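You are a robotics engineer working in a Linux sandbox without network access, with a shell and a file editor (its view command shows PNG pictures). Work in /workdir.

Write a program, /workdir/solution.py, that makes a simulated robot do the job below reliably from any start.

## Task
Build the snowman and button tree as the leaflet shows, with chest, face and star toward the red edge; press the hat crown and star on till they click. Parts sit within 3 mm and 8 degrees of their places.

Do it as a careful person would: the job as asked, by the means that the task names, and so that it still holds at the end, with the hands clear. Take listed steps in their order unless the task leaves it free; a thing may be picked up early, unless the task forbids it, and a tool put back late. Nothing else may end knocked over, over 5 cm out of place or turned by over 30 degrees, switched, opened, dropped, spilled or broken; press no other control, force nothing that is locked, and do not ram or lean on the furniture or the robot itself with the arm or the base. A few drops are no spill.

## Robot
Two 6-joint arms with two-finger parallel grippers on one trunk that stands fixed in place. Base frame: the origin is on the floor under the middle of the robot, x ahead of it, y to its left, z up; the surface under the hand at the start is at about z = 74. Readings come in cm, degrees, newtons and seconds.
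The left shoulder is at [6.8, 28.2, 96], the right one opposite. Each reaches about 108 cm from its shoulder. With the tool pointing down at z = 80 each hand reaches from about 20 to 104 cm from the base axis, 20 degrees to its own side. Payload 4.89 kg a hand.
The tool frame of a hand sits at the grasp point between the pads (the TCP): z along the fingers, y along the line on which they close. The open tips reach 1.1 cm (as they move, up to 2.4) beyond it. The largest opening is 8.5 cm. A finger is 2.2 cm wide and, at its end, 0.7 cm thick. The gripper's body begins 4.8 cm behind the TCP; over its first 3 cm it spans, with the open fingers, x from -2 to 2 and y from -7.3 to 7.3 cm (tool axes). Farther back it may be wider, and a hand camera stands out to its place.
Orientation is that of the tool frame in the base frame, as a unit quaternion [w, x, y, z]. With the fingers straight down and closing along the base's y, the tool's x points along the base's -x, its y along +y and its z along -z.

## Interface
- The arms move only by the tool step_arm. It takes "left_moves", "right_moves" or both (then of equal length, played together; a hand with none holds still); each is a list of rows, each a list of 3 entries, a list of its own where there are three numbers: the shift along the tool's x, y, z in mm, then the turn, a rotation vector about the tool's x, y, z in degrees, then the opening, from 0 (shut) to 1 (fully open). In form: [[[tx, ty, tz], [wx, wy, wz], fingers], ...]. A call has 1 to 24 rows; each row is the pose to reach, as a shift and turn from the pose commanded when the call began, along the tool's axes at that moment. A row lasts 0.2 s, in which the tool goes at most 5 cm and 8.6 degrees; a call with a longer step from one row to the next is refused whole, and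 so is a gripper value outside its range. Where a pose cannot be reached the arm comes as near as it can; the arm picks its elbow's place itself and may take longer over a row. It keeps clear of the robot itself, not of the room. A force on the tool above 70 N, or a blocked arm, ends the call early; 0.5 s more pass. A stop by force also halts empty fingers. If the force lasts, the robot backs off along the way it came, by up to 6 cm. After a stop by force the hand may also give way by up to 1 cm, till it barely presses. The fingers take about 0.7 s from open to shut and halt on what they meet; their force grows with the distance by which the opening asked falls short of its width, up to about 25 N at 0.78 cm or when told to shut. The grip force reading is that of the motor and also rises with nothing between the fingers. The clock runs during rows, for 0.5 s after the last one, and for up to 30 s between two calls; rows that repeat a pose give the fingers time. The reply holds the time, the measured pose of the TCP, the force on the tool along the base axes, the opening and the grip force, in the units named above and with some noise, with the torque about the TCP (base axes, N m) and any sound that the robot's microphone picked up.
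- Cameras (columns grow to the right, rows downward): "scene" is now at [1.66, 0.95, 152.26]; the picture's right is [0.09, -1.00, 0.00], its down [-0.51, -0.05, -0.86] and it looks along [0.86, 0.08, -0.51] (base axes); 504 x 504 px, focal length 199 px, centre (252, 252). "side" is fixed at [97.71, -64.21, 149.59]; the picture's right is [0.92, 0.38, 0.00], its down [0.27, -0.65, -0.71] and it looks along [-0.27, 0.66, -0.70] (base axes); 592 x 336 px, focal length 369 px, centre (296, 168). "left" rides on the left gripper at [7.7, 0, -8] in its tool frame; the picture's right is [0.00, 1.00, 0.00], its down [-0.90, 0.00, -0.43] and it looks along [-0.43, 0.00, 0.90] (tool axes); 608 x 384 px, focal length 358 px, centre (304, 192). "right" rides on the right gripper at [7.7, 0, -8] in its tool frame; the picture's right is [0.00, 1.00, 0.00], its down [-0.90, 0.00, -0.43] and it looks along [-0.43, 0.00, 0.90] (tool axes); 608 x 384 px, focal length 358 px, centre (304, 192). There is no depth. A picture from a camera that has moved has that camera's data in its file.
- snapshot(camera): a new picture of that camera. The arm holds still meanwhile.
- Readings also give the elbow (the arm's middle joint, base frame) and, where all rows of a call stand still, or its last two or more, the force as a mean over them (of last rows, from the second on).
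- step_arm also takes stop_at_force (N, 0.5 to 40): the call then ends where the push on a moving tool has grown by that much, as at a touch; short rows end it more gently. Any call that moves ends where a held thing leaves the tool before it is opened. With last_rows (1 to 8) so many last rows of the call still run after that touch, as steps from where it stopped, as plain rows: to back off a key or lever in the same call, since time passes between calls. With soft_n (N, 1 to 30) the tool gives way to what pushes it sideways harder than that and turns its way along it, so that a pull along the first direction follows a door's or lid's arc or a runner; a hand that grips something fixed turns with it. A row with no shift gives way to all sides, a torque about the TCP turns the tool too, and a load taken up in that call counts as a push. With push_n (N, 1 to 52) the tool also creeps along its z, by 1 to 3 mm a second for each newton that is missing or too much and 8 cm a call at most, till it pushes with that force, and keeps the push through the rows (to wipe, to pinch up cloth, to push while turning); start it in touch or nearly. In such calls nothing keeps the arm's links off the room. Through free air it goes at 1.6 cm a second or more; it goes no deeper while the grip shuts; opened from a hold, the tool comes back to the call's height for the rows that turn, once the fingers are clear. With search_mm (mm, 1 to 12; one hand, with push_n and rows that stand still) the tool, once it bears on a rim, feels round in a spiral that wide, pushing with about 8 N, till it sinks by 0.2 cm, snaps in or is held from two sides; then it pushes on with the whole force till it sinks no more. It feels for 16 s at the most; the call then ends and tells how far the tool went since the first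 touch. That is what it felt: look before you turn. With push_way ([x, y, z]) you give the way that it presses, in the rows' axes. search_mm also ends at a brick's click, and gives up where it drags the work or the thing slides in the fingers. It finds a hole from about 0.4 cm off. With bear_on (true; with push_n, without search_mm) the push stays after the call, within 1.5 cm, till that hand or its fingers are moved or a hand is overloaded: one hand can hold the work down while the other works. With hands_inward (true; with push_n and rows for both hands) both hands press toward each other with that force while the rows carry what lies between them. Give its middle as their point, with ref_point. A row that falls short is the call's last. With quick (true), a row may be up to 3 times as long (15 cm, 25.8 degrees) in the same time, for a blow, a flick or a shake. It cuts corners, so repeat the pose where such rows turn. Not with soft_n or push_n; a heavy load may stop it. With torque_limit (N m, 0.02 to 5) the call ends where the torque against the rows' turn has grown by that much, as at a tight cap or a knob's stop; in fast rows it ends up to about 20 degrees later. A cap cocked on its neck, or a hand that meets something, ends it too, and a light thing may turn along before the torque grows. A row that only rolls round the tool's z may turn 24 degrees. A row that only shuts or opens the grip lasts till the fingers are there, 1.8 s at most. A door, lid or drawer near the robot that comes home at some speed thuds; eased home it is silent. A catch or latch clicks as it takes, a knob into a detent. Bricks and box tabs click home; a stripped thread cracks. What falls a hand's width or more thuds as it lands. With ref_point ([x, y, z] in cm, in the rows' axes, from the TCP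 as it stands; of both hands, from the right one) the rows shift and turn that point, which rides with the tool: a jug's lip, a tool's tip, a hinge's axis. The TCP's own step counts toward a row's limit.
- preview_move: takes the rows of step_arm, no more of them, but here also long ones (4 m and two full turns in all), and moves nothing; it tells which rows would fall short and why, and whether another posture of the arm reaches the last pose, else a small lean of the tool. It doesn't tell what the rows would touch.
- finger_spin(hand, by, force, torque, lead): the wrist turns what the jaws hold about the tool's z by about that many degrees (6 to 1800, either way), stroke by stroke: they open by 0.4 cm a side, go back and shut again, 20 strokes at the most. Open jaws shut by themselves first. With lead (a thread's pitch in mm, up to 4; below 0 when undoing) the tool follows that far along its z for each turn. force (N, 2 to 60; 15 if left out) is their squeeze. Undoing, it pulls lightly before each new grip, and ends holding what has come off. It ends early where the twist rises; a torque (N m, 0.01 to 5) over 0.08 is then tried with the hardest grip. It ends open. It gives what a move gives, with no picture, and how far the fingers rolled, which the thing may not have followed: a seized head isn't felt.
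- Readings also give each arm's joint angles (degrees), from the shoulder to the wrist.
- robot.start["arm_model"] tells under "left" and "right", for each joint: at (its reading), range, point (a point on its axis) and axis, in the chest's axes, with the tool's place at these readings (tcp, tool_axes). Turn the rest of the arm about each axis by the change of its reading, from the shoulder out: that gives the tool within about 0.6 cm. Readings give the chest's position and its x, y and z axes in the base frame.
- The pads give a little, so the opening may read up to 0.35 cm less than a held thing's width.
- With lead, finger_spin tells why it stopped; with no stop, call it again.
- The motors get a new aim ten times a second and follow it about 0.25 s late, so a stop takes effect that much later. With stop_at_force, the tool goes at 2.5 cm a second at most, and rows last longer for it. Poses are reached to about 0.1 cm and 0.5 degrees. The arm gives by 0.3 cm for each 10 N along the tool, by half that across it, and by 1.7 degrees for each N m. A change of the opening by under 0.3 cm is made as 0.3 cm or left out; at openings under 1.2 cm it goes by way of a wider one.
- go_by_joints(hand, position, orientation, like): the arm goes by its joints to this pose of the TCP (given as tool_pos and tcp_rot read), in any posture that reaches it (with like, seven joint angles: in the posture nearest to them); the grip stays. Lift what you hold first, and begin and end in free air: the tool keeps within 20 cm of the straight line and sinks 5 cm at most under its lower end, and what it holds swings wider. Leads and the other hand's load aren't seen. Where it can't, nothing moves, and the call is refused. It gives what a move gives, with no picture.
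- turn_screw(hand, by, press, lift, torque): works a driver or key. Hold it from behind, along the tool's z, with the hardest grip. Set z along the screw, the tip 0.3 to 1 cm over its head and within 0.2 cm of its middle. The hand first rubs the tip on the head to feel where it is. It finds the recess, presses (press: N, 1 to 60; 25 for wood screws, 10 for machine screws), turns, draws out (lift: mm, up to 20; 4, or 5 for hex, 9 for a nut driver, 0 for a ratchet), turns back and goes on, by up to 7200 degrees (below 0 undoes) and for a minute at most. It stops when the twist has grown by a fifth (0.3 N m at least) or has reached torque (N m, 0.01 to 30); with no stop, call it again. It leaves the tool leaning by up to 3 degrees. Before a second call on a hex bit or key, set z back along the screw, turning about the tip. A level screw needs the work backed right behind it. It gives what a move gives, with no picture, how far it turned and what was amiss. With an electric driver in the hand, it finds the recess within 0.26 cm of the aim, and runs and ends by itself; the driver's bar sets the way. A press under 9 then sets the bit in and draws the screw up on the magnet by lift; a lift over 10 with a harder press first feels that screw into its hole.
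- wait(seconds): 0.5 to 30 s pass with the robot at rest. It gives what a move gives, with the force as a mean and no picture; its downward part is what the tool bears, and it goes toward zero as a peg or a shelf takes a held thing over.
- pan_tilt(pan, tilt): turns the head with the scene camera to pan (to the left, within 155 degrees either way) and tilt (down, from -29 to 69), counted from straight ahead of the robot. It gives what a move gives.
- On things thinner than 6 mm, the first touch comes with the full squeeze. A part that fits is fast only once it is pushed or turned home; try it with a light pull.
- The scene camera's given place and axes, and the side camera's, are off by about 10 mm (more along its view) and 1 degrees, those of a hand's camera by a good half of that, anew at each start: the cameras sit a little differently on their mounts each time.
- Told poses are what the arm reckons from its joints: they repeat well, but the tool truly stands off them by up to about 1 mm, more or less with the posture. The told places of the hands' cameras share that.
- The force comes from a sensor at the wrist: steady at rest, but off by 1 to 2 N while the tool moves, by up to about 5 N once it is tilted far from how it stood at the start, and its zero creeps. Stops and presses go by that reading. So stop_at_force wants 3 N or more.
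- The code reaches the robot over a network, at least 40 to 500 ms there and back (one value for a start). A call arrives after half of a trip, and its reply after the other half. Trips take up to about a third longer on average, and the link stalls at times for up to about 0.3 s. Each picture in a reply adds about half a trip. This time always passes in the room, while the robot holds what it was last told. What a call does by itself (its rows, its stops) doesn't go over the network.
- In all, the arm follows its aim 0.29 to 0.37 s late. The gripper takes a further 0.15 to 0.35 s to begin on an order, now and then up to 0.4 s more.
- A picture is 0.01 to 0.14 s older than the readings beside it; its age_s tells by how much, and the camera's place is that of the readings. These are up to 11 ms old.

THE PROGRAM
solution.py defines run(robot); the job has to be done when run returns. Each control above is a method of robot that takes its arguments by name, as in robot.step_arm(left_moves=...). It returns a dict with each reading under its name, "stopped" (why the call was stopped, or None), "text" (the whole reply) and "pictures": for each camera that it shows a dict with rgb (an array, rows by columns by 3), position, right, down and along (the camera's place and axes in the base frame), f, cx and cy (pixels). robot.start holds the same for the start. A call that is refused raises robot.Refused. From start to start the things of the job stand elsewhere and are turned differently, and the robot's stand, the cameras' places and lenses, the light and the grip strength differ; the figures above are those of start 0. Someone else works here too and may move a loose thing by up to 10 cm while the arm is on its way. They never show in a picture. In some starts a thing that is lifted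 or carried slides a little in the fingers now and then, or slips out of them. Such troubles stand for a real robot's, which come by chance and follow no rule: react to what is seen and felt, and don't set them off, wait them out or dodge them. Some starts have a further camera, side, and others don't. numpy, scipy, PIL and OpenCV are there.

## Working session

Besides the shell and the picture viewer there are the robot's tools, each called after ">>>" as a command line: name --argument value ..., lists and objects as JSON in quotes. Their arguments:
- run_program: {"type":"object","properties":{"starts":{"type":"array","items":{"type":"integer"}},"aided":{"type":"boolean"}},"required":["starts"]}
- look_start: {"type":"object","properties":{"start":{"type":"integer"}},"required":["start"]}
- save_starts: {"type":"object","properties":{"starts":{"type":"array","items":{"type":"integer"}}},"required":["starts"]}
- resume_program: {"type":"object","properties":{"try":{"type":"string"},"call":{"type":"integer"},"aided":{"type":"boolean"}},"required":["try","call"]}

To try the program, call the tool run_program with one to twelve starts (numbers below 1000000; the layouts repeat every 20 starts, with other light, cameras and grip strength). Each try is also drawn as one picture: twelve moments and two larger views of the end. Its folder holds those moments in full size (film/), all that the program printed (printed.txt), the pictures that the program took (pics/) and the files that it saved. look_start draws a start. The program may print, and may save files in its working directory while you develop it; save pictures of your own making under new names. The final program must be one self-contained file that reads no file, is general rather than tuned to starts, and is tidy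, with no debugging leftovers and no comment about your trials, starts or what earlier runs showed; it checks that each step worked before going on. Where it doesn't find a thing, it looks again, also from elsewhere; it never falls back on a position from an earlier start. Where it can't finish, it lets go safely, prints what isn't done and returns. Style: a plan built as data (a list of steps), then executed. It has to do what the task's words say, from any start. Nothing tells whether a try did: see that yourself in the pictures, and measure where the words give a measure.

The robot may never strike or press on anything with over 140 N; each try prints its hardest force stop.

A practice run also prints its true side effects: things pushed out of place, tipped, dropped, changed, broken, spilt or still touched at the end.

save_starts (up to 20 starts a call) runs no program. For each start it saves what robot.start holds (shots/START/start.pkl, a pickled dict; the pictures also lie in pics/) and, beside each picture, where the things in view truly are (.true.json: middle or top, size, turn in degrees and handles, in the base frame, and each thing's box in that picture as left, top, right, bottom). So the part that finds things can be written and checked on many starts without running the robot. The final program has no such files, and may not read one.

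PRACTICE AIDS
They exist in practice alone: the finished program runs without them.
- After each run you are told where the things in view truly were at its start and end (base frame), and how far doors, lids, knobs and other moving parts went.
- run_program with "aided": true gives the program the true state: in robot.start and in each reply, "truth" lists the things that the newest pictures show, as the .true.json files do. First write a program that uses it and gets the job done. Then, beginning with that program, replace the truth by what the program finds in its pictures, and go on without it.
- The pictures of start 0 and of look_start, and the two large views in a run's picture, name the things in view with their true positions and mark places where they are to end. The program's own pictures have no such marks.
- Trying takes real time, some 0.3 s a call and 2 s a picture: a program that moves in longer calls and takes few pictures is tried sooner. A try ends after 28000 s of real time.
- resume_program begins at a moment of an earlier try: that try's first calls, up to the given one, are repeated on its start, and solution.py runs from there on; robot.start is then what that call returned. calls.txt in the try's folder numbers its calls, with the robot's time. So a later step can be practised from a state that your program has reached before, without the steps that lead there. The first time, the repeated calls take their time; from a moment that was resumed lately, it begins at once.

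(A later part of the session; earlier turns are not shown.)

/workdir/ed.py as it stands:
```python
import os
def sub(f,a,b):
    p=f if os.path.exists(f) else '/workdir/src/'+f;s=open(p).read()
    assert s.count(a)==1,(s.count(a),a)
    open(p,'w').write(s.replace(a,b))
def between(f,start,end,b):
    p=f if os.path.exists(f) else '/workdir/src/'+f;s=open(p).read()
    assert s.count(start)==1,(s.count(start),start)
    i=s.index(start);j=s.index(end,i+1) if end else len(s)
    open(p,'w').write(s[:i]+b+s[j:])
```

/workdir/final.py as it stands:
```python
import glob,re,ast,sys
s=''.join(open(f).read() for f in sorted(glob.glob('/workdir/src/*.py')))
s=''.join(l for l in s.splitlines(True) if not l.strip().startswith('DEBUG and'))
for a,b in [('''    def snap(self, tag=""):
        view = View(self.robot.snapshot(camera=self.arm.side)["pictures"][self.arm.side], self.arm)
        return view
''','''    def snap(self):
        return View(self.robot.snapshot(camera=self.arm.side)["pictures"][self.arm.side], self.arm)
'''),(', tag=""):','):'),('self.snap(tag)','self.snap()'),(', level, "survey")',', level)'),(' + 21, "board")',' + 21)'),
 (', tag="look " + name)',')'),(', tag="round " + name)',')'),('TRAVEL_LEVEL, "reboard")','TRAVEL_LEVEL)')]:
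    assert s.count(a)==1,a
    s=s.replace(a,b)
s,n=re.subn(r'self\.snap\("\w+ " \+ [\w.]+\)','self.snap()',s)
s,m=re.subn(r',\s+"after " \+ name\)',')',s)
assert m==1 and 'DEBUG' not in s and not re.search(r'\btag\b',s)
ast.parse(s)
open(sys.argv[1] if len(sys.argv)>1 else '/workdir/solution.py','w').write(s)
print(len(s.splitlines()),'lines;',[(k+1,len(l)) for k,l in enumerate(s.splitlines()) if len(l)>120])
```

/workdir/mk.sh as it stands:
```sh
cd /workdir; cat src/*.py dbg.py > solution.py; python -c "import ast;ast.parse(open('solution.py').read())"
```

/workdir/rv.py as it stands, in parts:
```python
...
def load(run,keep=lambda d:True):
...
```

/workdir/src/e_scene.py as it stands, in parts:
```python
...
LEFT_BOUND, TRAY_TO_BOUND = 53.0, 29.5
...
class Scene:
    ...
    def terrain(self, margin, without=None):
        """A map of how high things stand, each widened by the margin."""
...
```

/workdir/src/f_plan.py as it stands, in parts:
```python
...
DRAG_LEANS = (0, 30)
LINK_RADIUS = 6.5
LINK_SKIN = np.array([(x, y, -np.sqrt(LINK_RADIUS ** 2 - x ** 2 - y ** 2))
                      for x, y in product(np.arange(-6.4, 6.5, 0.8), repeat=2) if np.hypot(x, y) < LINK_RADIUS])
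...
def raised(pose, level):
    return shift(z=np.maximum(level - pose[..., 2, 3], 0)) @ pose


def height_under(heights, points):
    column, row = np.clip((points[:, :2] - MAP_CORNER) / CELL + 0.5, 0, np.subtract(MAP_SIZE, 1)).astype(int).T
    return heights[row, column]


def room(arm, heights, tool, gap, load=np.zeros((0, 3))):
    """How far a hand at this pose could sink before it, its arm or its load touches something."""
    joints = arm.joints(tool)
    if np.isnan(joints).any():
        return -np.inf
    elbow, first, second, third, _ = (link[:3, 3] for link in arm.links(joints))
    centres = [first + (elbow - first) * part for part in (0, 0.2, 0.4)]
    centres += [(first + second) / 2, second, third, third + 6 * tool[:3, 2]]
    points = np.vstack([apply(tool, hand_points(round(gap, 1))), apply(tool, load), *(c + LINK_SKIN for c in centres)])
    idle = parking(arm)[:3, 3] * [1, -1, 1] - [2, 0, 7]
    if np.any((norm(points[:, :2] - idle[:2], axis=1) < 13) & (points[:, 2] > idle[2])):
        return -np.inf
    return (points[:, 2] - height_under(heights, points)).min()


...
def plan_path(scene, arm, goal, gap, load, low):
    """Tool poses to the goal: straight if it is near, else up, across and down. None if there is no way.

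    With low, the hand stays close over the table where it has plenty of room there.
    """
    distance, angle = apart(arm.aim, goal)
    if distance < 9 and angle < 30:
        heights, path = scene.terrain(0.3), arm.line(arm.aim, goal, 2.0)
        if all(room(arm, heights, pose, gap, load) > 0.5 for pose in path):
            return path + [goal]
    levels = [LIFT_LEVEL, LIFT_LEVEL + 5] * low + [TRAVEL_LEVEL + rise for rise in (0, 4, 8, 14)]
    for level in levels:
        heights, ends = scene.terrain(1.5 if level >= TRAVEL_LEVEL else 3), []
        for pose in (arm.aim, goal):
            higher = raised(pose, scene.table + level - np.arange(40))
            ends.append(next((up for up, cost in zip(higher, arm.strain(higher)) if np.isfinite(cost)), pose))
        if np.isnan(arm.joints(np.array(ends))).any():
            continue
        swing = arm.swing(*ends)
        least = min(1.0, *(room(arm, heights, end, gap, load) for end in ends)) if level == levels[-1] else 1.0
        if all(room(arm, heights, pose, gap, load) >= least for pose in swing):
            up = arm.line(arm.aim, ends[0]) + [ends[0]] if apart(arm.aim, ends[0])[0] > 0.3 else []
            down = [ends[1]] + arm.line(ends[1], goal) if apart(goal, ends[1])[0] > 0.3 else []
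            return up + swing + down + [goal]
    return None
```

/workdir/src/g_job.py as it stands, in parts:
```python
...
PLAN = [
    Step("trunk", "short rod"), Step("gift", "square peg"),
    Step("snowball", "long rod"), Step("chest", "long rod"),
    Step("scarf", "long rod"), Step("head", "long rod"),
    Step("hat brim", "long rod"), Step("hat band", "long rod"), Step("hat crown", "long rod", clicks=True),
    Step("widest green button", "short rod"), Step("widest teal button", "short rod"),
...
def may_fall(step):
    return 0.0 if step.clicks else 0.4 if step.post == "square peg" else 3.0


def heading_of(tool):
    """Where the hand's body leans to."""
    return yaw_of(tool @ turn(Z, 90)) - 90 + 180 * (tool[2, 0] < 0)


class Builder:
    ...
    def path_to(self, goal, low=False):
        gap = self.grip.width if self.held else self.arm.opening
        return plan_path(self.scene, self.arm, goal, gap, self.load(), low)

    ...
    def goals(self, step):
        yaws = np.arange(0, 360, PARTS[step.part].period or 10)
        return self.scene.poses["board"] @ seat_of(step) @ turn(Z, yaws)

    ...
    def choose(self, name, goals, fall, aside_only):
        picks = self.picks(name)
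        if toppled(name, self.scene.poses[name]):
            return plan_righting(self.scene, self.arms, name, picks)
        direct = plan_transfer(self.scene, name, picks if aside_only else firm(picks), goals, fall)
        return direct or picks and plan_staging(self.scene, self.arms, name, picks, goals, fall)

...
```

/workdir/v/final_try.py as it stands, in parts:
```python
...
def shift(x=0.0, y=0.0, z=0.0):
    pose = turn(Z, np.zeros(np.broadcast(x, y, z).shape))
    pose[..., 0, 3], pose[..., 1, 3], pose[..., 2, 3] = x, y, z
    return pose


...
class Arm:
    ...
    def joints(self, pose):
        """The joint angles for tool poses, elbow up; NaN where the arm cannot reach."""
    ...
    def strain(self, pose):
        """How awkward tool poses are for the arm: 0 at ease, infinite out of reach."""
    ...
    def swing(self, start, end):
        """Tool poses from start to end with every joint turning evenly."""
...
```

```bash
cd /workdir && cat src/a_geo.py src/c_vision.py src/d_arm.py
```

```text
"""Builds the snowman and the button tree on the snow board.

Lengths are in cm, angles in degrees, poses are 4 x 4 matrices in the base frame.
"""
import re
from collections import namedtuple
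from functools import lru_cache
from itertools import product

import cv2
import numpy as np
from scipy.ndimage import gaussian_filter1d
from scipy.spatial import ConvexHull
from scipy.spatial.transform import Rotation

# ---------------------------------------------------------------- geometry

X, Y, Z = 0, 1, 2


def turn(axis, degrees):
    """The pose turned about one axis; an array of angles gives an array of poses."""
    angle = np.radians(degrees)
    pose = np.zeros(np.shape(angle) + (4, 4))
    j, k = (axis + 1) % 3, (axis + 2) % 3
    pose[..., axis, axis] = pose[..., 3, 3] = 1
    pose[..., j, j] = pose[..., k, k] = np.cos(angle)
    pose[..., k, j], pose[..., j, k] = np.sin(angle), -np.sin(angle)
    return pose


def shift(x=0.0, y=0.0, z=0.0):
    pose = turn(Z, np.zeros(np.broadcast(x, y, z).shape))
    pose[..., 0, 3], pose[..., 1, 3], pose[..., 2, 3] = x, y, z
    return pose


def nudge(six):
    """The pose given by a shift and a rotation vector."""
    pose = shift(*six[:3])
    pose[:3, :3] = Rotation.from_rotvec(six[3:], degrees=True).as_matrix()
    return pose


def six_of(pose):
    return np.r_[pose[:3, 3], Rotation.from_matrix(pose[:3, :3]).as_rotvec(degrees=True)]


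def apply(pose, points):
    return np.asarray(points) @ np.swapaxes(pose[..., :3, :3], -1, -2) + (
        pose[..., None, :3, 3] if pose.ndim > 2 else pose[:3, 3])


def wrap(angle, period=360):
    return (angle + period / 2) % period - period / 2


def yaw_of(pose):
    return np.degrees(np.arctan2(pose[..., 1, 0], pose[..., 0, 0]))


def tilt_of(pose):
    return np.degrees(np.arccos(np.clip(pose[..., 2, 2], -1, 1)))


def apart(a, b):
    """The distance and the angle between two poses."""
    six = six_of(inv(a) @ b)
    return norm(six[:3]), norm(six[3:])


def facing(heading, lean):
    """The tool pointing down, its body leaning toward the heading and its camera on top."""
    return turn(Z, heading) @ turn(Y, 180 + np.asarray(lean))


inv, norm = np.linalg.inv, np.linalg.norm

# ---------------------------------------------------------------- vision

# Shades of each colour as log(R/G), log(B/G) and log(brightness), the table top being 0, 0, 0.
PALETTE = {
    "grey": [(0, 0, 0.05), (0, 0, -0.2), (0, 0, -0.45)],
    "white": [(0.045, -0.03, 0.45), (0.045, -0.03, 0.25), (0.05, -0.04, 0.05)],
    "dark": [(0.03, 0.01, -0.75), (0.03, 0.01, -1.1), (0, 0, -1.6)],
    "blue": [(-0.2, 0.2, -0.05), (-0.23, 0.22, -0.4), (-0.3, 0.25, -0.85)],
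    "tan": [(0.13, -0.2, 0.35), (0.14, -0.22, 0.05), (0.17, -0.28, -0.35)],
    "wood": [(0.22, -0.36, 0.05), (0.27, -0.42, -0.35)],
    "brown": [(0.3, -0.22, -0.55), (0.24, -0.15, -0.9), (0.38, -0.3, -0.95), (0.25, -0.2, -1.4)],
    "red": [(1.15, -0.08, -0.5), (0.8, -0.08, -0.35), (1.0, -0.1, -1.0)],
    "pink": [(0.55, 0.15, -0.05), (0.65, 0.17, -0.55), (0.35, 0.1, 0.15)],
    "green": [(-0.75, -0.48, -0.5), (-0.6, -0.42, -1.1), (-0.4, -0.3, -0.2)],
    "teal": [(-0.85, -0.12, -0.15), (-0.8, -0.14, -0.7), (-0.55, -0.15, -1.15), (-0.4, -0.08, 0.15)],
    "purple": [(0.25, 0.45, -0.2), (0.3, 0.58, -0.6), (0.3, 0.55, -1.1)],
    "yellow": [(0.28, -1.1, -0.1), (0.33, -1.15, -0.55), (0.22, -0.75, 0.1)],
    "orange": [(0.58, -0.55, -0.15), (0.62, -0.6, -0.6)],
}
SHADE_LOW, SHADE_STEP, SHADE_COUNT = np.array([-1.3, -1.7, -2.4]), np.array([0.025, 0.025, 0.08]), (120, 104, 44)
CAMERA = shift(7.7, 0, -8) @ turn(Y, -25.56) @ turn(Z, 90)


def likeness_tables():
    """For every shade, how likely it is to be each colour of the palette."""
    shades = (np.indices(SHADE_COUNT).reshape(3, -1).T + 0.5) * SHADE_STEP + SHADE_LOW
    nearness = {}
    for colour, samples in PALETTE.items():
        spreads = [[0.05 + 0.13 * np.hypot(r, b)] * 2 + [0.22] for r, b, _ in samples]
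        squares = [(((shades - sample) / spread) ** 2).sum(1) for sample, spread in zip(samples, spreads)]
        nearness[colour] = (1 + np.min(squares, 0) / 6) ** -4
    total = sum(nearness.values())
    nearness["twig"] = nearness["brown"] + nearness["dark"] + nearness["grey"] * (shades[:, 2] < -0.2)
    # Paper and the board are warmer than the table, however they are lit.
    warmth = shades[:, 0] - shades[:, 1]
    nearness["paper"] = total * np.interp(warmth, (0.025, 0.065, 0.16, 0.22), (0, 1, 1, 0)) * (abs(shades[:, 0]) < 0.15)
    return {colour: (value / total).astype(np.float32) for colour, value in nearness.items()}


LIKENESS = likeness_tables()


def table_colour(pictures):
    """The prevailing colour in pictures of the table."""
    pixels = np.vstack([rgb[:250:4, ::4].reshape(-1, 3) for rgb in pictures]) + 1.0
    pixels = pixels[pixels.mean(1) > 40]
    chroma = np.log(pixels[:, ::2] / pixels[:, 1:2])
    counts, edges, _ = np.histogram2d(*chroma.T, bins=np.linspace(-0.6, 0.6, 61))
    peak = np.unravel_index(np.argmax(cv2.GaussianBlur(counts, (0, 0), 1.2)), counts.shape)
    return np.median(pixels[abs(chroma - edges[list(peak)] - 0.01).max(1) < 0.05], 0)


def fill(image, pixels, value):
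    corners = cv2.convexHull(np.clip(pixels * 8, -1e5, 1e5).round().astype(np.int32))
    cv2.fillConvexPoly(image, corners, value, shift=3)


class View:
    """A picture from a hand camera, with the means to project into it."""

    def __init__(self, picture, arm):
        self.arm, self.gap = arm, arm.gap
        self.told = shift(*picture["position"])
        self.told[:3, :3] = Rotation.from_matrix(np.c_[picture["right"], picture["down"], picture["along"]]).as_matrix()
        self.tool = self.told @ inv(CAMERA)
        self.focal, self.middle = picture["f"], np.array([picture["cx"], picture["cy"]]) - 0.5
        self.raw = picture["rgb"]
        self.develop()
        self.uncover()

    def develop(self):
        """Balances the colours so that the table is grey, and notes each pixel's shade."""
        self.rgb = cv2.GaussianBlur((self.raw / self.arm.table_colour).astype(np.float32), (0, 0), 0.6)
        level = self.rgb + 0.08
        shade = np.log(np.dstack([level[..., ::2] / level[..., 1:2], level.mean(2)]))
        cells = np.moveaxis((shade - SHADE_LOW) / SHADE_STEP, 2, 0).astype(int)
        self.shade = np.ravel_multi_index(cells, SHADE_COUNT, mode="clip").astype(np.int32)

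    @property
    def pose(self):
        return self.told @ self.arm.mount

    def uncover(self):
        """Marks the pixels that the fingers leave free."""
        covered = np.zeros(self.shade.shape, np.uint8)
        for block in finger_blocks(self.gap):
            fill(covered, self.project(apply(self.tool, block)), 1)
        self.free = cv2.dilate(covered, np.ones((9, 9), np.uint8)) == 0

    def project(self, points):
        local = apply(inv(self.pose), points)
        return self.focal * local[..., :2] / np.maximum(local[..., 2:], 0.5) + self.middle

    def on_level(self, pixel, height):
        """The point at this height that a pixel shows."""
        ray = self.pose[:3, :3] @ np.r_[(pixel - self.middle) / self.focal, 1]
        return self.pose[:3, 3] + ray * (height - self.pose[2, 3]) / min(ray[2], -1e-3)

    def scale_at(self, point):
        """Pixels to a centimetre."""
        return self.focal / max(apply(inv(self.pose), point)[2], 5.0)

    def likeness(self, colour):
        return LIKENESS[colour][self.shade]

    def shows(self, pixels, margin=4):
        column, row = np.round(pixels).astype(int).T
        height, width = self.free.shape
        inside = (column >= margin) & (column < width - margin) & (row >= margin) & (row < height - margin)
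        return inside & self.free[np.clip(row, 0, height - 1), np.clip(column, 0, width - 1)]


def pierces(eye, points, piece, beyond):
    """Whether the rays from the eye meet a solid piece before the points, or also beyond them."""
    start = piece.faces[:, :3] @ eye + piece.faces[:, 3] - (0.04 if beyond else 0)
    slope = (points - eye) @ piece.faces[:, :3].T
    crossing = -start / np.where(abs(slope) < 1e-9, 1e-9, slope)
    enter = np.where(slope < 0, crossing, -np.inf).max(1)
    leave = np.where(slope >= 0, crossing, np.inf).min(1)
    return enter < np.minimum(leave, np.inf if beyond else 1)


def outline(view, shape, pose):
    """For each piece: its colour, points of its visible outline and their normals in the picture."""
    eye = apply(inv(pose), view.pose[:3, 3])
    for piece in shape:
        if piece.colour is None:
            continue
        pixels = view.project(apply(pose, piece.points))
        ring = cv2.convexHull(pixels.astype(np.float32), returnPoints=False)[:, 0]
        ring = np.r_[ring, ring[0]]
        sides = np.diff(pixels[ring], axis=0)
        lengths = norm(sides, axis=1) + 1e-9
        gone = np.r_[0, np.cumsum(lengths)]
        count = int(np.clip(gone[-1] / 3, 8, 120))
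        marks = (np.arange(count) + 0.5) / count * gone[-1]
        side = np.searchsorted(gone, marks) - 1
        part = ((marks - gone[side]) / lengths[side])[:, None]
        points = piece.points[ring[side]] * (1 - part) + piece.points[ring[side + 1]] * part
        seen = view.shows(view.project(apply(pose, points)))
        for other in shape:
            if other is not piece and other.faces is not None:
                seen &= ~pierces(eye, points, other, beyond=other.colour == piece.colour and not piece.hollow)
        if seen.any():
            normals = sides[side, ::-1] * [1, -1] / lengths[side, None]
            yield piece.colour, points[seen], -normals[seen] if piece.hollow else normals[seen]


def find_edges(view, colour, pixels, normals, reach):
    """How far along each normal the colour ends, and how surely."""
    steps = np.arange(-reach - 4, reach + 4.1, 0.5)
    probes = (pixels[:, None] + normals[:, None] * steps[:, None]).astype(np.float32)
    rgb = cv2.remap(view.rgb, probes, None, cv2.INTER_LINEAR, borderMode=cv2.BORDER_REPLICATE)
    like = LIKENESS[colour][cv2.remap(view.shade, probes, None, cv2.INTER_NEAREST, borderMode=cv2.BORDER_REPLICATE)]
    slope = norm(gaussian_filter1d(rgb, 1.4, axis=1, order=1), axis=2)
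    slope += 0.3 * np.maximum(-gaussian_filter1d(like, 1.8, axis=1, order=1), 0)
    like = gaussian_filter1d(like, 1.4, axis=1)
    inside, outside = np.roll(like, 4, 1), np.roll(like, -4, 1)
    sure = slope / (slope + 0.015) * (0.15 + 0.85 * np.sqrt(inside)) * (1 - 0.6 * outside)
    peak = (slope >= np.roll(slope, 1, 1)) & (slope >= np.roll(slope, -1, 1)) & (abs(steps) <= reach)
    best = np.argmax(peak * sure * np.exp(-(steps / reach) ** 2 / 2), 1)
    row = np.arange(len(pixels))
    before, at, after = slope[row, best - 1], slope[row, best], slope[row, np.minimum(best + 1, len(steps) - 1)]
    between = np.clip((before - after) / (2 * (before - 2 * at + after) - 1e-9), -1, 1)
    return steps[best] + between / 2, (peak * sure)[row, best]


Fit = namedtuple("Fit", "pose support points")


def fit(views, shape, pose, play, frame=None, reaches=(6, 4, 3, 2), slack=1.3, mount_play=None):
    """Moves a shape until its outline lies on the edges in the views.

    play is how far it may shift and turn along the axes of frame (by default level, at the shape's
    origin). With mount_play, the mount of the views' camera is fitted too. The support is the
    share of the outline that lies on an edge of the right colour.
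    """
    frame = shift(*pose[:3, 3]) if frame is None else frame
    carried, arm = inv(frame) @ pose, views[0].arm
    spread = np.r_[play, mount_play or [0] * 6]
    state = np.r_[np.zeros(6), six_of(arm.mount) if mount_play else np.zeros(6)]
    for reach in reaches:
        moved = frame @ nudge(state[:6])
        rows, offsets, weights = [np.zeros((0, 12))], [[]], [[]]
        for view in views:
            for colour, points, normals in outline(view, shape, moved @ carried):
                local = apply(carried, points)
                to_camera = inv(view.pose) @ moved
                seen = apply(to_camera, local)
                offset, sure = find_edges(view, colour, view.project(apply(moved, local)), normals, reach)
                pull = view.focal / seen[:, 2:] * np.c_[normals, -(normals * seen[:, :2]).sum(1) / seen[:, 2]]
                push = pull @ to_camera[:3, :3]
                rows.append(np.c_[push, np.radians(np.cross(local, push)), -pull, -np.radians(np.cross(seen, pull))])
                offsets.append(offset)
                weights.append(sure)
        rows, offsets, weights = np.concatenate(rows) * spread, np.concatenate(offsets), np.concatenate(weights)
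        change = np.zeros(12)
        for softness in (1, 0.6, 0.4, 0.3, 0.25):
            trust = weights / (1 + ((offsets - rows @ change) / (softness * reach)) ** 2) ** 2
            change = np.linalg.solve(rows.T * trust @ rows + np.eye(12),
                                     rows.T * trust @ offsets - state / np.maximum(spread, 1e-9))
        state += change * spread
        if mount_play:
            arm.mount = nudge(state[6:])
    on_edge = np.minimum(weights / 0.4, 1) * (abs(offsets - rows @ change) < slack)
    return Fit(frame @ nudge(state[:6]) @ carried, on_edge.sum() / max(len(on_edge), 1), len(on_edge))


def match(view, shape, poses, radius, free):
    """Slides the picture of a small shape in each pose over the view: the best score and its pose."""
    centre = apply(poses[0], shape[0].points.mean(0))
    scale = view.scale_at(centre)
    extent = max(norm(apply(pose, piece.points) - centre, axis=1).max() for pose in poses[:2] for piece in shape)
    half, reach = int(1.25 * extent * scale) + 5, int(radius * scale) + 1
    corner = np.round(view.project(centre)) - half
    shade, known = (cv2.warpAffine(image, np.c_[np.eye(2), reach - corner], (2 * (half + reach) + 1,) * 2,
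                                   flags=cv2.INTER_NEAREST) for image in (view.shade, free.view(np.uint8)))
    colours = sorted({piece.colour for piece in shape})
    patches = [(LIKENESS[colour][shade] - 0.5) * known for colour in colours]
    best = (-np.inf, poses[0])
    for pose in poses:
        eye = apply(inv(pose), view.pose[:3, 3])
        behind = pierces(eye, np.array([piece.points.mean(0) for piece in shape]), shape[0], False)
        labels = np.zeros((2 * half + 1,) * 2, np.uint8)
        for k in sorted(range(len(shape)), key=lambda k: 0 if k == 0 else -1 if behind[k] else 1):
            fill(labels, view.project(apply(pose, shape[k].points)) - corner, colours.index(shape[k].colour) + 1)
        scores, weights = 0, np.sqrt(np.bincount(labels.ravel(), minlength=len(colours) + 1)[1:] + 1)
        for label, (patch, weight) in enumerate(zip(patches, weights / weights.sum()), 1):
            inside = (labels == label).astype(np.float32)
            around = cv2.dilate(inside, np.ones((7, 7), np.uint8)) - inside
            kernel = inside / max(inside.sum(), 1) - around / max(around.sum(), 1)
            scores = scores + cv2.matchTemplate(patch, kernel, cv2.TM_CCORR) * weight
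        _, score, _, spot = cv2.minMaxLoc(scores)
        if score > best[0]:
            found = view.on_level(view.project(centre) + spot - reach, centre[2])
            best = (score, shift(*(found - centre)) @ pose)
    return best


def scan(views, patch, poses, inset):
    """For each pose of a large four-cornered patch: how much its colour ends along its sides."""
    corners, middle = patch.points[[0, 1, 3, 2]], patch.points.mean(0)
    ends = np.roll(corners, -1, 0)
    points = np.concatenate([corners + (ends - corners) * part for part in np.linspace(0.1, 0.9, 5)])
    outward = np.tile((corners + ends) / 2 - middle, (5, 1))
    outward *= inset / norm(outward, axis=1, keepdims=True)
    inner, outer = apply(poses, points - outward), apply(poses, points + outward)
    total, count = 0, 0
    for view in views:
        like = cv2.blur(view.likeness(patch.colour), (5, 5)) ** 2
        like = np.pad(np.where(view.free, like, np.nan), 1, constant_values=np.nan)
        spots = np.clip(view.project(np.array([inner, outer])) + 1.5, 0, np.subtract(like.shape[::-1], 1)).astype(int)
        contrast = np.subtract(*like[spots[..., 1], spots[..., 0]])
        total, count = total + np.nan_to_num(contrast), count + np.isfinite(contrast)
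    return (total / (count + 0.3)).mean(1)


def blobs(view, colour, radius, free, height, count):
    """The points at this height where the strongest patches of a colour lie."""
    spread = radius * view.scale_at(view.on_level(view.middle, height)) * 0.7
    zoom = min(1.0, 3 / spread)
    like = cv2.resize(view.likeness(colour) * free, None, fx=zoom, fy=zoom, interpolation=cv2.INTER_AREA)
    contrast = cv2.GaussianBlur(like, (0, 0), spread * zoom) - 0.8 * cv2.GaussianBlur(like, (0, 0), 2 * spread * zoom)
    rows, columns = np.nonzero((contrast == cv2.dilate(contrast, np.ones((7, 7), np.uint8))) & (contrast > 0.08))
    order = np.argsort(-contrast[rows, columns])[:count]
    return [view.on_level((np.array([columns[k], rows[k]]) + 0.5) / zoom - 0.5, height) for k in order]


# How a hole shows: as a pit in a light face, as an uneven spot in a dark one. Filter, its size, and a clear response.
RELIEFS = {"pit": (cv2.MORPH_BLACKHAT, 1.15, 0.35), "uneven": (cv2.MORPH_GRADIENT, 0.4, 0.5)}


def rate_signs(view, signs, poses, centre):
    """For each pose of a part with its middle at the centre: how well the signs that face the camera show."""
    light, scale = cv2.GaussianBlur(np.log(view.rgb.mean(2) + 0.03), (0, 0), 1), view.scale_at(centre)
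    total = np.zeros(len(poses))
    for colour, points in signs.items():
        if colour in RELIEFS:
            operation, size, depth = RELIEFS[colour]
            like = np.minimum(cv2.morphologyEx(light, operation, np.ones((int(size * scale) | 1,) * 2)) / depth, 1)
        else:
            like = view.likeness(colour)
        spots = apply(poses, points)
        outward, back = spots - centre, view.pose[:3, 3] - spots
        cosines = (outward * back).sum(2) / norm(outward, axis=2) / norm(back, axis=2)
        shown = cv2.remap(like * view.free, view.project(spots).astype(np.float32), None, cv2.INTER_LINEAR)
        total += (np.clip(4 * cosines - 0.8, 0, 1) * (shown - 0.3)).sum(1)
    return total


def shows_front(views, shape, pose):
    """Whether the chest's top button lies on the side that the pose calls its front."""
    evidence = 0.0
    for view, side in product(views, (1, -1)):
        spots = np.array([(0, -2.06 * side, 2.8), (0, -1.66 * side, 3.4)])
        pixels = view.project(apply(pose, spots))
        if view.shows(pixels).all() and not pierces(apply(inv(pose), view.pose[:3, 3]), spots, shape[0], False).any():
            button, snow = (cv2.getRectSubPix(view.rgb, (1, 1), tuple(pixel)).mean() for pixel in pixels)
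            evidence += side * (0.6 - button / snow) * view.scale_at(pose[:3, 3]) ** 2
    return evidence >= 0

# ---------------------------------------------------------------- arms

UPPER_ARM, FOREARM, WRIST_SIDE, WRIST_LINK, HAND_LENGTH = 42.5, 39.2, 13.4, 10.0, 24.2
ROW_SHIFT, ROW_TURN, ROWS_A_CALL = 4.5, 8.0, 24
FULL_GAP = 8.5
# How far ahead and to its side an idle hand waits, and how far the other hand keeps from it.
PARKED_AT, PARKED_CLEARANCE = 32.0, 22.0


def wrist_of(tool):
    return tool[..., :3, 3] - HAND_LENGTH * tool[..., :3, 2]


class Arm:
    """One arm: its kinematics, and its moves as rows for step_arm."""

    def __init__(self, robot, side):
        self.robot, self.side = robot, side
        model = robot.start["arm_model"][side]
        self.base = np.add(robot.start["chest position"], model["point"][0])
        self.sign = model["axis"][0][2]
        self.limits = np.delete(model["range"], 2, axis=0) + [6, -6]
        self.mount = np.eye(4)
        self.table_colour = np.full(3, 125.0)
        self.opening = FULL_GAP
        self.clicked = False
        self.blocked_at = []
        self.read(robot.start)
        self.aim = self.pose

    def read(self, reply):
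        w, x, y, z = reply[self.side + "_tcp_rot"]
        self.pose = shift(*reply[self.side + "_tool_pos"])
        self.pose[:3, :3] = Rotation.from_quat([x, y, z, w]).as_matrix()
        self.gap = reply[self.side + "_finger_gap"]
        self.force = np.array(reply[self.side + "_wrist_force"])

    def joints(self, pose):
        """The joint angles for tool poses, elbow up; NaN where the arm cannot reach."""
        wrist = wrist_of(pose) - self.base
        span = np.hypot(wrist[..., 0], wrist[..., 1])
        with np.errstate(invalid="ignore"):
            azimuth = np.arctan2(wrist[..., 1], wrist[..., 0]) - np.arcsin(self.sign * WRIST_SIDE / span)
            m = turn(Z, -np.degrees(azimuth)) @ pose @ turn(Y, 180)
            pitch = np.arctan2(m[..., 0, 2], m[..., 2, 2])
            side = np.arcsin(np.clip(m[..., 1, 2], -1, 1))
            roll = np.arctan2(m[..., 1, 0], m[..., 1, 1])
            out = np.sqrt(span ** 2 - WRIST_SIDE ** 2) - WRIST_LINK * np.cos(pitch)
            up = wrist[..., 2] + WRIST_LINK * np.sin(pitch)
            elbow = np.arccos((out ** 2 + up ** 2 - UPPER_ARM ** 2 - FOREARM ** 2) / (2 * UPPER_ARM * FOREARM))
        shoulder = np.arctan2(out, up) - np.arctan2(FOREARM * np.sin(elbow), UPPER_ARM + FOREARM * np.cos(elbow))
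        return np.degrees(np.stack([self.sign * azimuth, shoulder, elbow, shoulder + elbow - pitch,
                                    np.pi / 2 + self.sign * side, -self.sign * roll], -1))

    def links(self, q):
        """The poses of the elbow, the wrist's three joints and the tool."""
        elbow = shift(*self.base) @ turn(Z, self.sign * q[..., 0]) @ turn(Y, q[..., 1]) @ shift(z=UPPER_ARM)
        first = elbow @ turn(Y, q[..., 2]) @ shift(z=FOREARM) @ turn(Y, -q[..., 3])
        second = first @ shift(y=self.sign * WRIST_SIDE) @ turn(X, self.sign * (90 - q[..., 4]))
        third = second @ shift(WRIST_LINK) @ turn(Y, 180) @ turn(Z, self.sign * q[..., 5])
        return elbow, first, second, third, third @ shift(z=HAND_LENGTH)

    def strain(self, pose):
        """How awkward tool poses are for the arm: 0 at ease, infinite out of reach."""
        q = self.joints(pose)
        within = np.all((q > self.limits[:, 0]) & (q < self.limits[:, 1]), -1)
        within &= (q[..., 2] > 16) & (abs(q[..., 4] - 90) < 68)
        awkward = np.maximum(40 - q[..., 2], 0) / 24 + np.maximum(abs(q[..., 4] - 90) - 45, 0) / 23
        for point in (pose[..., :3, 3], wrist_of(pose)):
            within &= norm(point[..., :2] - [PARKED_AT, PARKED_AT * self.sign], axis=-1) > PARKED_CLEARANCE
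        awkward += sum(2 * (norm(wrist_of(pose) - wrist_of(other), axis=-1) < 15) for other in self.blocked_at)
        return np.where(within, awkward, np.inf)

    def swing(self, start, end):
        """Tool poses from start to end with every joint turning evenly."""
        a, b = self.joints(start), self.joints(end)
        dense = self.links(a + np.linspace(0, 1, 200)[:, None] * (b - a))[-1]
        steps = inv(dense[:-1]) @ dense[1:]
        size = np.maximum(norm(steps[:, :3, 3], axis=1) / ROW_SHIFT,
                          np.degrees(Rotation.from_matrix(steps[:, :3, :3]).magnitude()) / ROW_TURN)
        gone = np.r_[0, np.cumsum(size + 1e-9)]
        marks = np.interp(np.linspace(0, gone[-1], int(gone[-1]) + 2)[1:], gone, np.linspace(0, 1, 200))
        return list(self.links(a + marks[:, None] * (b - a))[-1])

    @staticmethod
    def line(start, end, step=ROW_SHIFT):
        """Tool poses along the straight line from start to end."""
        six = six_of(inv(start) @ end)
        count = int(max(norm(six[:3]) / step, norm(six[3:]) / ROW_TURN)) + 1
        return [start @ nudge(six * k / count) for k in range(1, count + 1)]

    def follow(self, poses, **options):
        """Plays tool poses row by row. Gives why the move was stopped, or None."""
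        calls = -(-len(poses) // ROWS_A_CALL)
        for chunk in np.array_split(np.array(poses), calls):
            sixes = [six_of(inv(self.aim) @ pose) for pose in chunk]
            rows = [[(10 * six[:3]).tolist(), six[3:].tolist(), self.opening / FULL_GAP] for six in sixes]
            try:
                reply = self.robot.step_arm(**{self.side + "_moves": rows}, **options)
            except self.robot.Refused as refusal:
                return f"was refused a move ({refusal})"
            self.read(reply)
            self.clicked |= bool(re.search(r"^heard.*(snap|click)", reply["text"], re.MULTILINE))
            self.aim = self.pose if reply["stopped"] else chunk[-1]
            distance, angle = apart(self.aim, self.pose)
            if reply["stopped"] or distance > 1.5 or angle > 5:
                return reply["stopped"] or "fell short"
        return None

    def true_up(self):
        """Counts further rows from where the hand rests in free air, so that errors do not add up."""
        self.aim = self.pose

    def slide(self, end, step=ROW_SHIFT, **options):
        return self.follow(self.line(self.aim, end, step) + [end], **options)

    def rest_at(self, pose):
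        """Goes to a pose close by and stays, so that the force is read as a mean."""
        return self.follow([pose] * 4)

    def open_to(self, gap):
        self.opening = float(np.clip(gap, 0, FULL_GAP))
        return self.follow([self.aim])
```

```bash
cd /workdir && sed -n '/^gift/,/^\(OK\|LOST\)/p' runs/037_start1314/dbg.txt | cut -c1-200; python rv.py 037_start1314 | cut -c1-900; grep -n "make room\|setback" runs/037_*/dbg.txt | cut -c1-200;  sed -n '50,64p' runs/037_start1314/moves.txt | cut -c1-220
```

```text
gift 82.3
   sight gift 0.87 [55.59 32.41 74.49] -0.8 0.0 [ 0.01 -0.18  0.  ]
   take gift left cost 0.1 heading -1.0 lean 33.0 2.6 4.2
   pregrip 0.12 183 [-0.11 -0.05 -0.  ]
   unmoved 0.0
   sight gift 0.12 [55.61 32.4  74.49] -3.6 0.0 [ 0.02 -0.   -0.  ]
   unmoved 0.0
   sight gift 0.1 [55.7  32.32 74.49] -4.4 0.0 [ 0.11 -0.09 -0.  ]
   track board 1.0 56 [0.   0.02 0.04]
   track blue tray 0.93 108 [ 0.03 -0.06  0.16]
   track tan tray 0.0 0 [ 0.  0. -0.]
   sight gift 0.87 [50.36 27.25 74.49] 24.8 0.0 [0.06 0.   0.  ]
   take gift left cost 1.7 heading -245.0 lean 22.0 2.6 4.2
LOST gift the left arm has no free way
0 survey c5 | 1 survey c7 | 2 survey c9 | 3 survey c11 | 4 survey c13 | 5 survey c15 | 6 survey c18 | 7 survey c20 | 8 survey c22 | 9 survey c24 | 10 survey c26 | 11 survey c28 | 12 board c30 | 13 board c32 | 14 board c34 | 15 board c36 | 16 board c39 | 17 board c41 | 18 board c43 | 19 board c45 | 20 look gift c48 | 21 pregrip gift c50 | 22 look gift c53 | 23 look gift c55 | 24 survey c58 | 25 look gift c60 | 26 look hat crown c62 | 27 pregrip hat crown c64 | 28 look hat crown c73 | 29 look hat crown c75 | 30 round hat crown c77 | 31 round hat crown c79 | 32 round hat crown c81 | 33 round hat crown c84 | 34 pregrip hat crown c86 | 35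 look hat crown c94 | 36 end hat crown c96 | 37 look chest c98 | 38 pregrip chest c100 | 39 look chest c109 | 40 look chest c111 | 41 survey c114 | 42 look chest c116 | 43 round chest c118 | 44 round chest c121 | 45 round chest c123 | 46 round chest c125 | 47
runs/037_start1313/dbg.txt:32:   make room [((3.560951198727096), 'scarf')]
83 231.8 left 21 [-21.0, 29.0, 114.0] 1.0 [49.6, 24.59, 84.97] 8.51 [-0.8, -1.8, 0.2] [1.9, 15.2, 0.0, 116.9, 118.3, 84.0, -157.5] ["left joints allow a turn about the tool's z of: [10.0, -330.0]"]
85 237.1 left 18 [-28.0, 2.0, 53.0] 0.49 [45.86, 22.92, 80.57] 4.22 [0.3, 0.1, 0.7] [25.5, 23.1, 0.0, 136.2, 170.4, 123.5, -109.6] ["left joints allow a turn about the tool's z of: [60.0, -280.0]"]
87 239.6 left 8 [-18.0, 1.0, 26.0] 0.49 [45.96, 22.84, 77.44] 4.22 [0.4, 0.4, 1.1] [25.7, 29.2, 0.0, 136.3, 176.8, 123.8, -109.4] ["left joints allow a turn about the tool's z of: [60.0, -280.0]"]
88 241.1 left 1 [0.0, -0.0, 0.0] 0.0 [45.96, 22.84, 77.43] 2.61 [0.6, 0.2, 1.0] [25.7, 29.2, 0.0, 136.3, 176.8, 123.8, -109.4] ["left joints allow a turn about the tool's z of: [60.0, -280.0]"]
89 243.9 left 10 [128.0, 27.0, 54.0] 0.0 [56.9, 31.14, 80.47] 2.61 [0.3, -0.3, 0.5] [11.6, 28.1, 0.0, 121.8, 156.7, 122.5, -100.0] ["left joints allow a turn about the tool's z of: [70.0, -270.0]"]
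90 246.6 left 9 [-16.0, -1.0, 26.0] 0.0 [56.93, 31.27, 77.49] 2.61 [0.5, -0.3, 1.2] [11.4, 32.4, 0.0, 122.2, 161.8, 122.4, -100.8] ["left joints allow a turn about the tool's z of: [70.0, -270.0]", "stopped in row 9 (lef
91 247.8 left 1 [-0.0, 0.0, 0.0] 0.45 [56.92, 31.27, 77.48] 3.83 [0.1, -0.4, 0.7] [11.4, 32.4, 0.0, 122.2, 161.8, 122.4, -100.8] ["left joints allow a turn about the tool's z of: [70.0, -270.0]"]
92 248.9 left 2 [19.0, 1.0, -29.0] 0.45 [56.94, 31.27, 80.99] 3.83 [0.1, -0.3, -0.2] [11.4, 27.4, 0.0, 121.9, 156.5, 122.4, -100.8] ["left joints allow a turn about the tool's z of: [70.0, -270.0]"]
93 251.1 left 4 [-21.0, 0.0, -43.0] 1.0 [55.48, 27.42, 83.41] 8.51 [0.3, -0.3, 0.3] [16.0, 24.0, 0.0, 119.6, 146.5, 122.5, -95.5] ["left joints allow a turn about the tool's z of: [80.0, -270.0]"]
95 255.3 left 15 [61.0, 0.0, 14.0] 1.0 [57.53, 32.98, 85.55] 8.51 [0.0, -1.1, 0.5] [-5.7, 16.6, 0.0, 116.6, 132.4, 88.3, -116.4] ["left joints allow a turn about the tool's z of: [50.0, -290.0]"]
97 259.6 left 15 [-103.0, 115.0, 16.0] 1.0 [64.71, 19.3, 84.25] 8.51 [-0.5, -1.1, 0.3] [20.3, 37.6, 0.0, 88.4, 113.6, 121.1, -66.6] ["left joints allow a turn about the tool's z of: [100.0, -240.0]"]
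99 262.6 left 4 [26.0, -0.0, 35.0] 0.72 [64.69, 23.43, 82.74] 6.11 [-0.4, -1.6, 0.1] [16.9, 36.8, 0.0, 93.0, 119.1, 121.5, -70.5] ["left joints allow a turn about the tool's z of: [100.0, -240.0]"]
101 265.8 left 11 [-27.0, 0.0, 40.0] 0.72 [64.69, 23.37, 77.95] 6.11 [-0.6, -1.0, 0.0] [16.8, 41.1, 0.0, 94.5, 125.4, 121.2, -70.7] ["left joints allow a turn about the tool's z of: [100.0, -240.0]"]
102 267.9 left 1 [0.0, 0.0, 0.0] 0.0 [64.69, 23.37, 77.96] 4.49 [-0.5, -1.0, 0.3] [16.8, 41.1, 0.0, 94.5, 125.4, 121.2, -70.7] ["left joints allow a turn about the tool's z of: [100.0, -240.0]"]
103 269.1 left 2 [21.0, 0.0, -32.0] 0.0 [64.7, 23.4, 81.71] 4.49 [-0.5, -1.1, -0.6] [16.8, 37.6, 0.0, 93.7, 121.0, 121.2, -70.7] ["left joints allow a turn about the tool's z of: [100.0, -240.0]"]
```

```bash
cd /workdir && cat > q15.py <<'E'
from rv import *
L=load('037_start1314',lambda d:d['k'] in (25,26));d=L[0];s=L[1]['scene'];s.left_bound=max(s.poses['blue tray'][1,3]+TRAY_TO_BOUND,LEFT_BOUND)
b=Builder(fr);b.scene=s;b.arm=b.arms[1];b.arm.aim=b.arm.pose=d['view'].tool;step=PLAN[1]
print(b.arm.joints(b.arm.aim))
for k in range(4):
    w=b.choose('gift',b.goals(step),may_fall(step),False);p=w.pick;b.arm.opening=p.opening;g=shift(z=3.6)@p.tool
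    print(round(w.cost,1),heading_of(p.tool).round(),np.degrees(np.arcsin(p.tool[2,0])).round(),b.arm.joints(g),b.path_to(g) is not None,w.stages is not None)
    if k==0:
        for level in (23,27,31,37):
            ends=[]
            for pose in (b.arm.aim,g):
                higher=raised(pose,s.table+level-np.arange(40));ends.append(next((up for up,cost in zip(higher,b.arm.strain(higher)) if np.isfinite(cost)),pose))
            print(level,[e[:3,3] for e in ends],np.array([room(b.arm,s.terrain(1.5),q,p.opening) for q in b.arm.swing(*ends)]).round())
    b.spoilt.append(p.tool)
E
python q15.py
```

```text
[-17.63   8.95 154.59 184.69  64.23 131.88]
4.6 -155.0 42.0 [  15.52   30.96  143.86  209.29  115.65 -147.78] False False
23 [array([46.52, 29.76, 96.99]), array([49.54, 26.87, 96.99])] [-188. -188. -188.   18.   17.   17.   17.   17.   17.   17.   17.   17.   17.   17.   16.   16.   16.   16.   16.   16.   15.   15.   15.   15.   15.   15.   15.   15.
   15.   15.   16.   16.   16.   16.   16.   16.   16.   16.   16.]
27 [array([ 46.52,  29.76, 100.99]), array([ 49.54,  26.87, 100.99])] [-184. -184. -184.   22.   21.   21.   21.   21.   21.   21.   21.   21.   21.   21.   20.   20.   20.   20.   20.   19.   19.   19.   19.   19.   19.   19.   19.   19.
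   19.   19.   19.   20.   20.   20.   20.   20.   20.   20.   20.]
31 [array([ 46.52,  29.76, 104.99]), array([ 49.54,  26.87, 104.99])] [-180. -180. -180.   26.   25.   25.   25.   25.   25.   25.   25.   25.   25.   24.   24.   24.   24.   24.   24.   23.   23.   23.   23.   23.   23.   23.   23.   23.
   23.   23.   23.   24.   24.   24.   24.   24.   24.   24.   24.]
37 [array([ 46.52,  29.76, 110.99]), array([ 49.54,  26.87, 110.99])] [-174. -174. -174.   31.   31.   31.   31.   31.   31.   31.   31.   31.   30.   30.   30.   30.   30.   30.   30.   29.   29.   29.   29.   29.   29.   29.   29.   29.
   29.   29.   29.   30.   30.   30.   30.   30.   30.   30.   30.]
6.6 -155.0 42.0 [  15.52   30.96  143.86  209.29  115.65 -147.78] False False
7.5 -65.0 22.0 [ 10.97  21.7  116.32 124.74 107.7  -52.17] True False
8.6 -155.0 42.0 [  15.52   30.96  143.86  209.29  115.65 -147.78] False False
```

```bash
cd /workdir && cat > e9.py <<'E'
from ed import *
sub('src/f_plan.py','''LINK_RADIUS = 6.5
''','''# The room of a pose that comes too near the wall.
AT_WALL = -50.0
LINK_RADIUS = 6.5
''')
sub('src/f_plan.py','''    return (points[:, 2] - height_under(heights, points)).min()
''','''    return max((points[:, 2] - height_under(heights, points)).min(), AT_WALL)
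''')
sub('src/f_plan.py','''        if all(room(arm, heights, pose, gap, load) >= least for pose in swing):
''','''        rooms = [room(arm, heights, pose, gap, load) for pose in swing]
        if min(rooms) >= least and rooms.count(AT_WALL) < 6:
''')
E
python e9.py; python q15.py | grep -v array; sh mk.sh; rm -rf src_038; cp -r src src_038; python final.py v/final_try.py
```

```text
[-17.63   8.95 154.59 184.69  64.23 131.88]
4.6 -155.0 42.0 [  15.52   30.96  143.86  209.29  115.65 -147.78] True False
  16.  16.  16.  16.  16.  16.]
  20.  20.  20.  20.  20.  20.]
  24.  24.  24.  24.  24.  24.]
  30.  30.  30.  30.  30.  30.]
6.6 -155.0 42.0 [  15.52   30.96  143.86  209.29  115.65 -147.78] True False
7.5 -65.0 22.0 [ 10.97  21.7  116.32 124.74 107.7  -52.17] True False
8.6 -155.0 42.0 [  15.52   30.96  143.86  209.29  115.65 -147.78] True False
1812 lines; []
```

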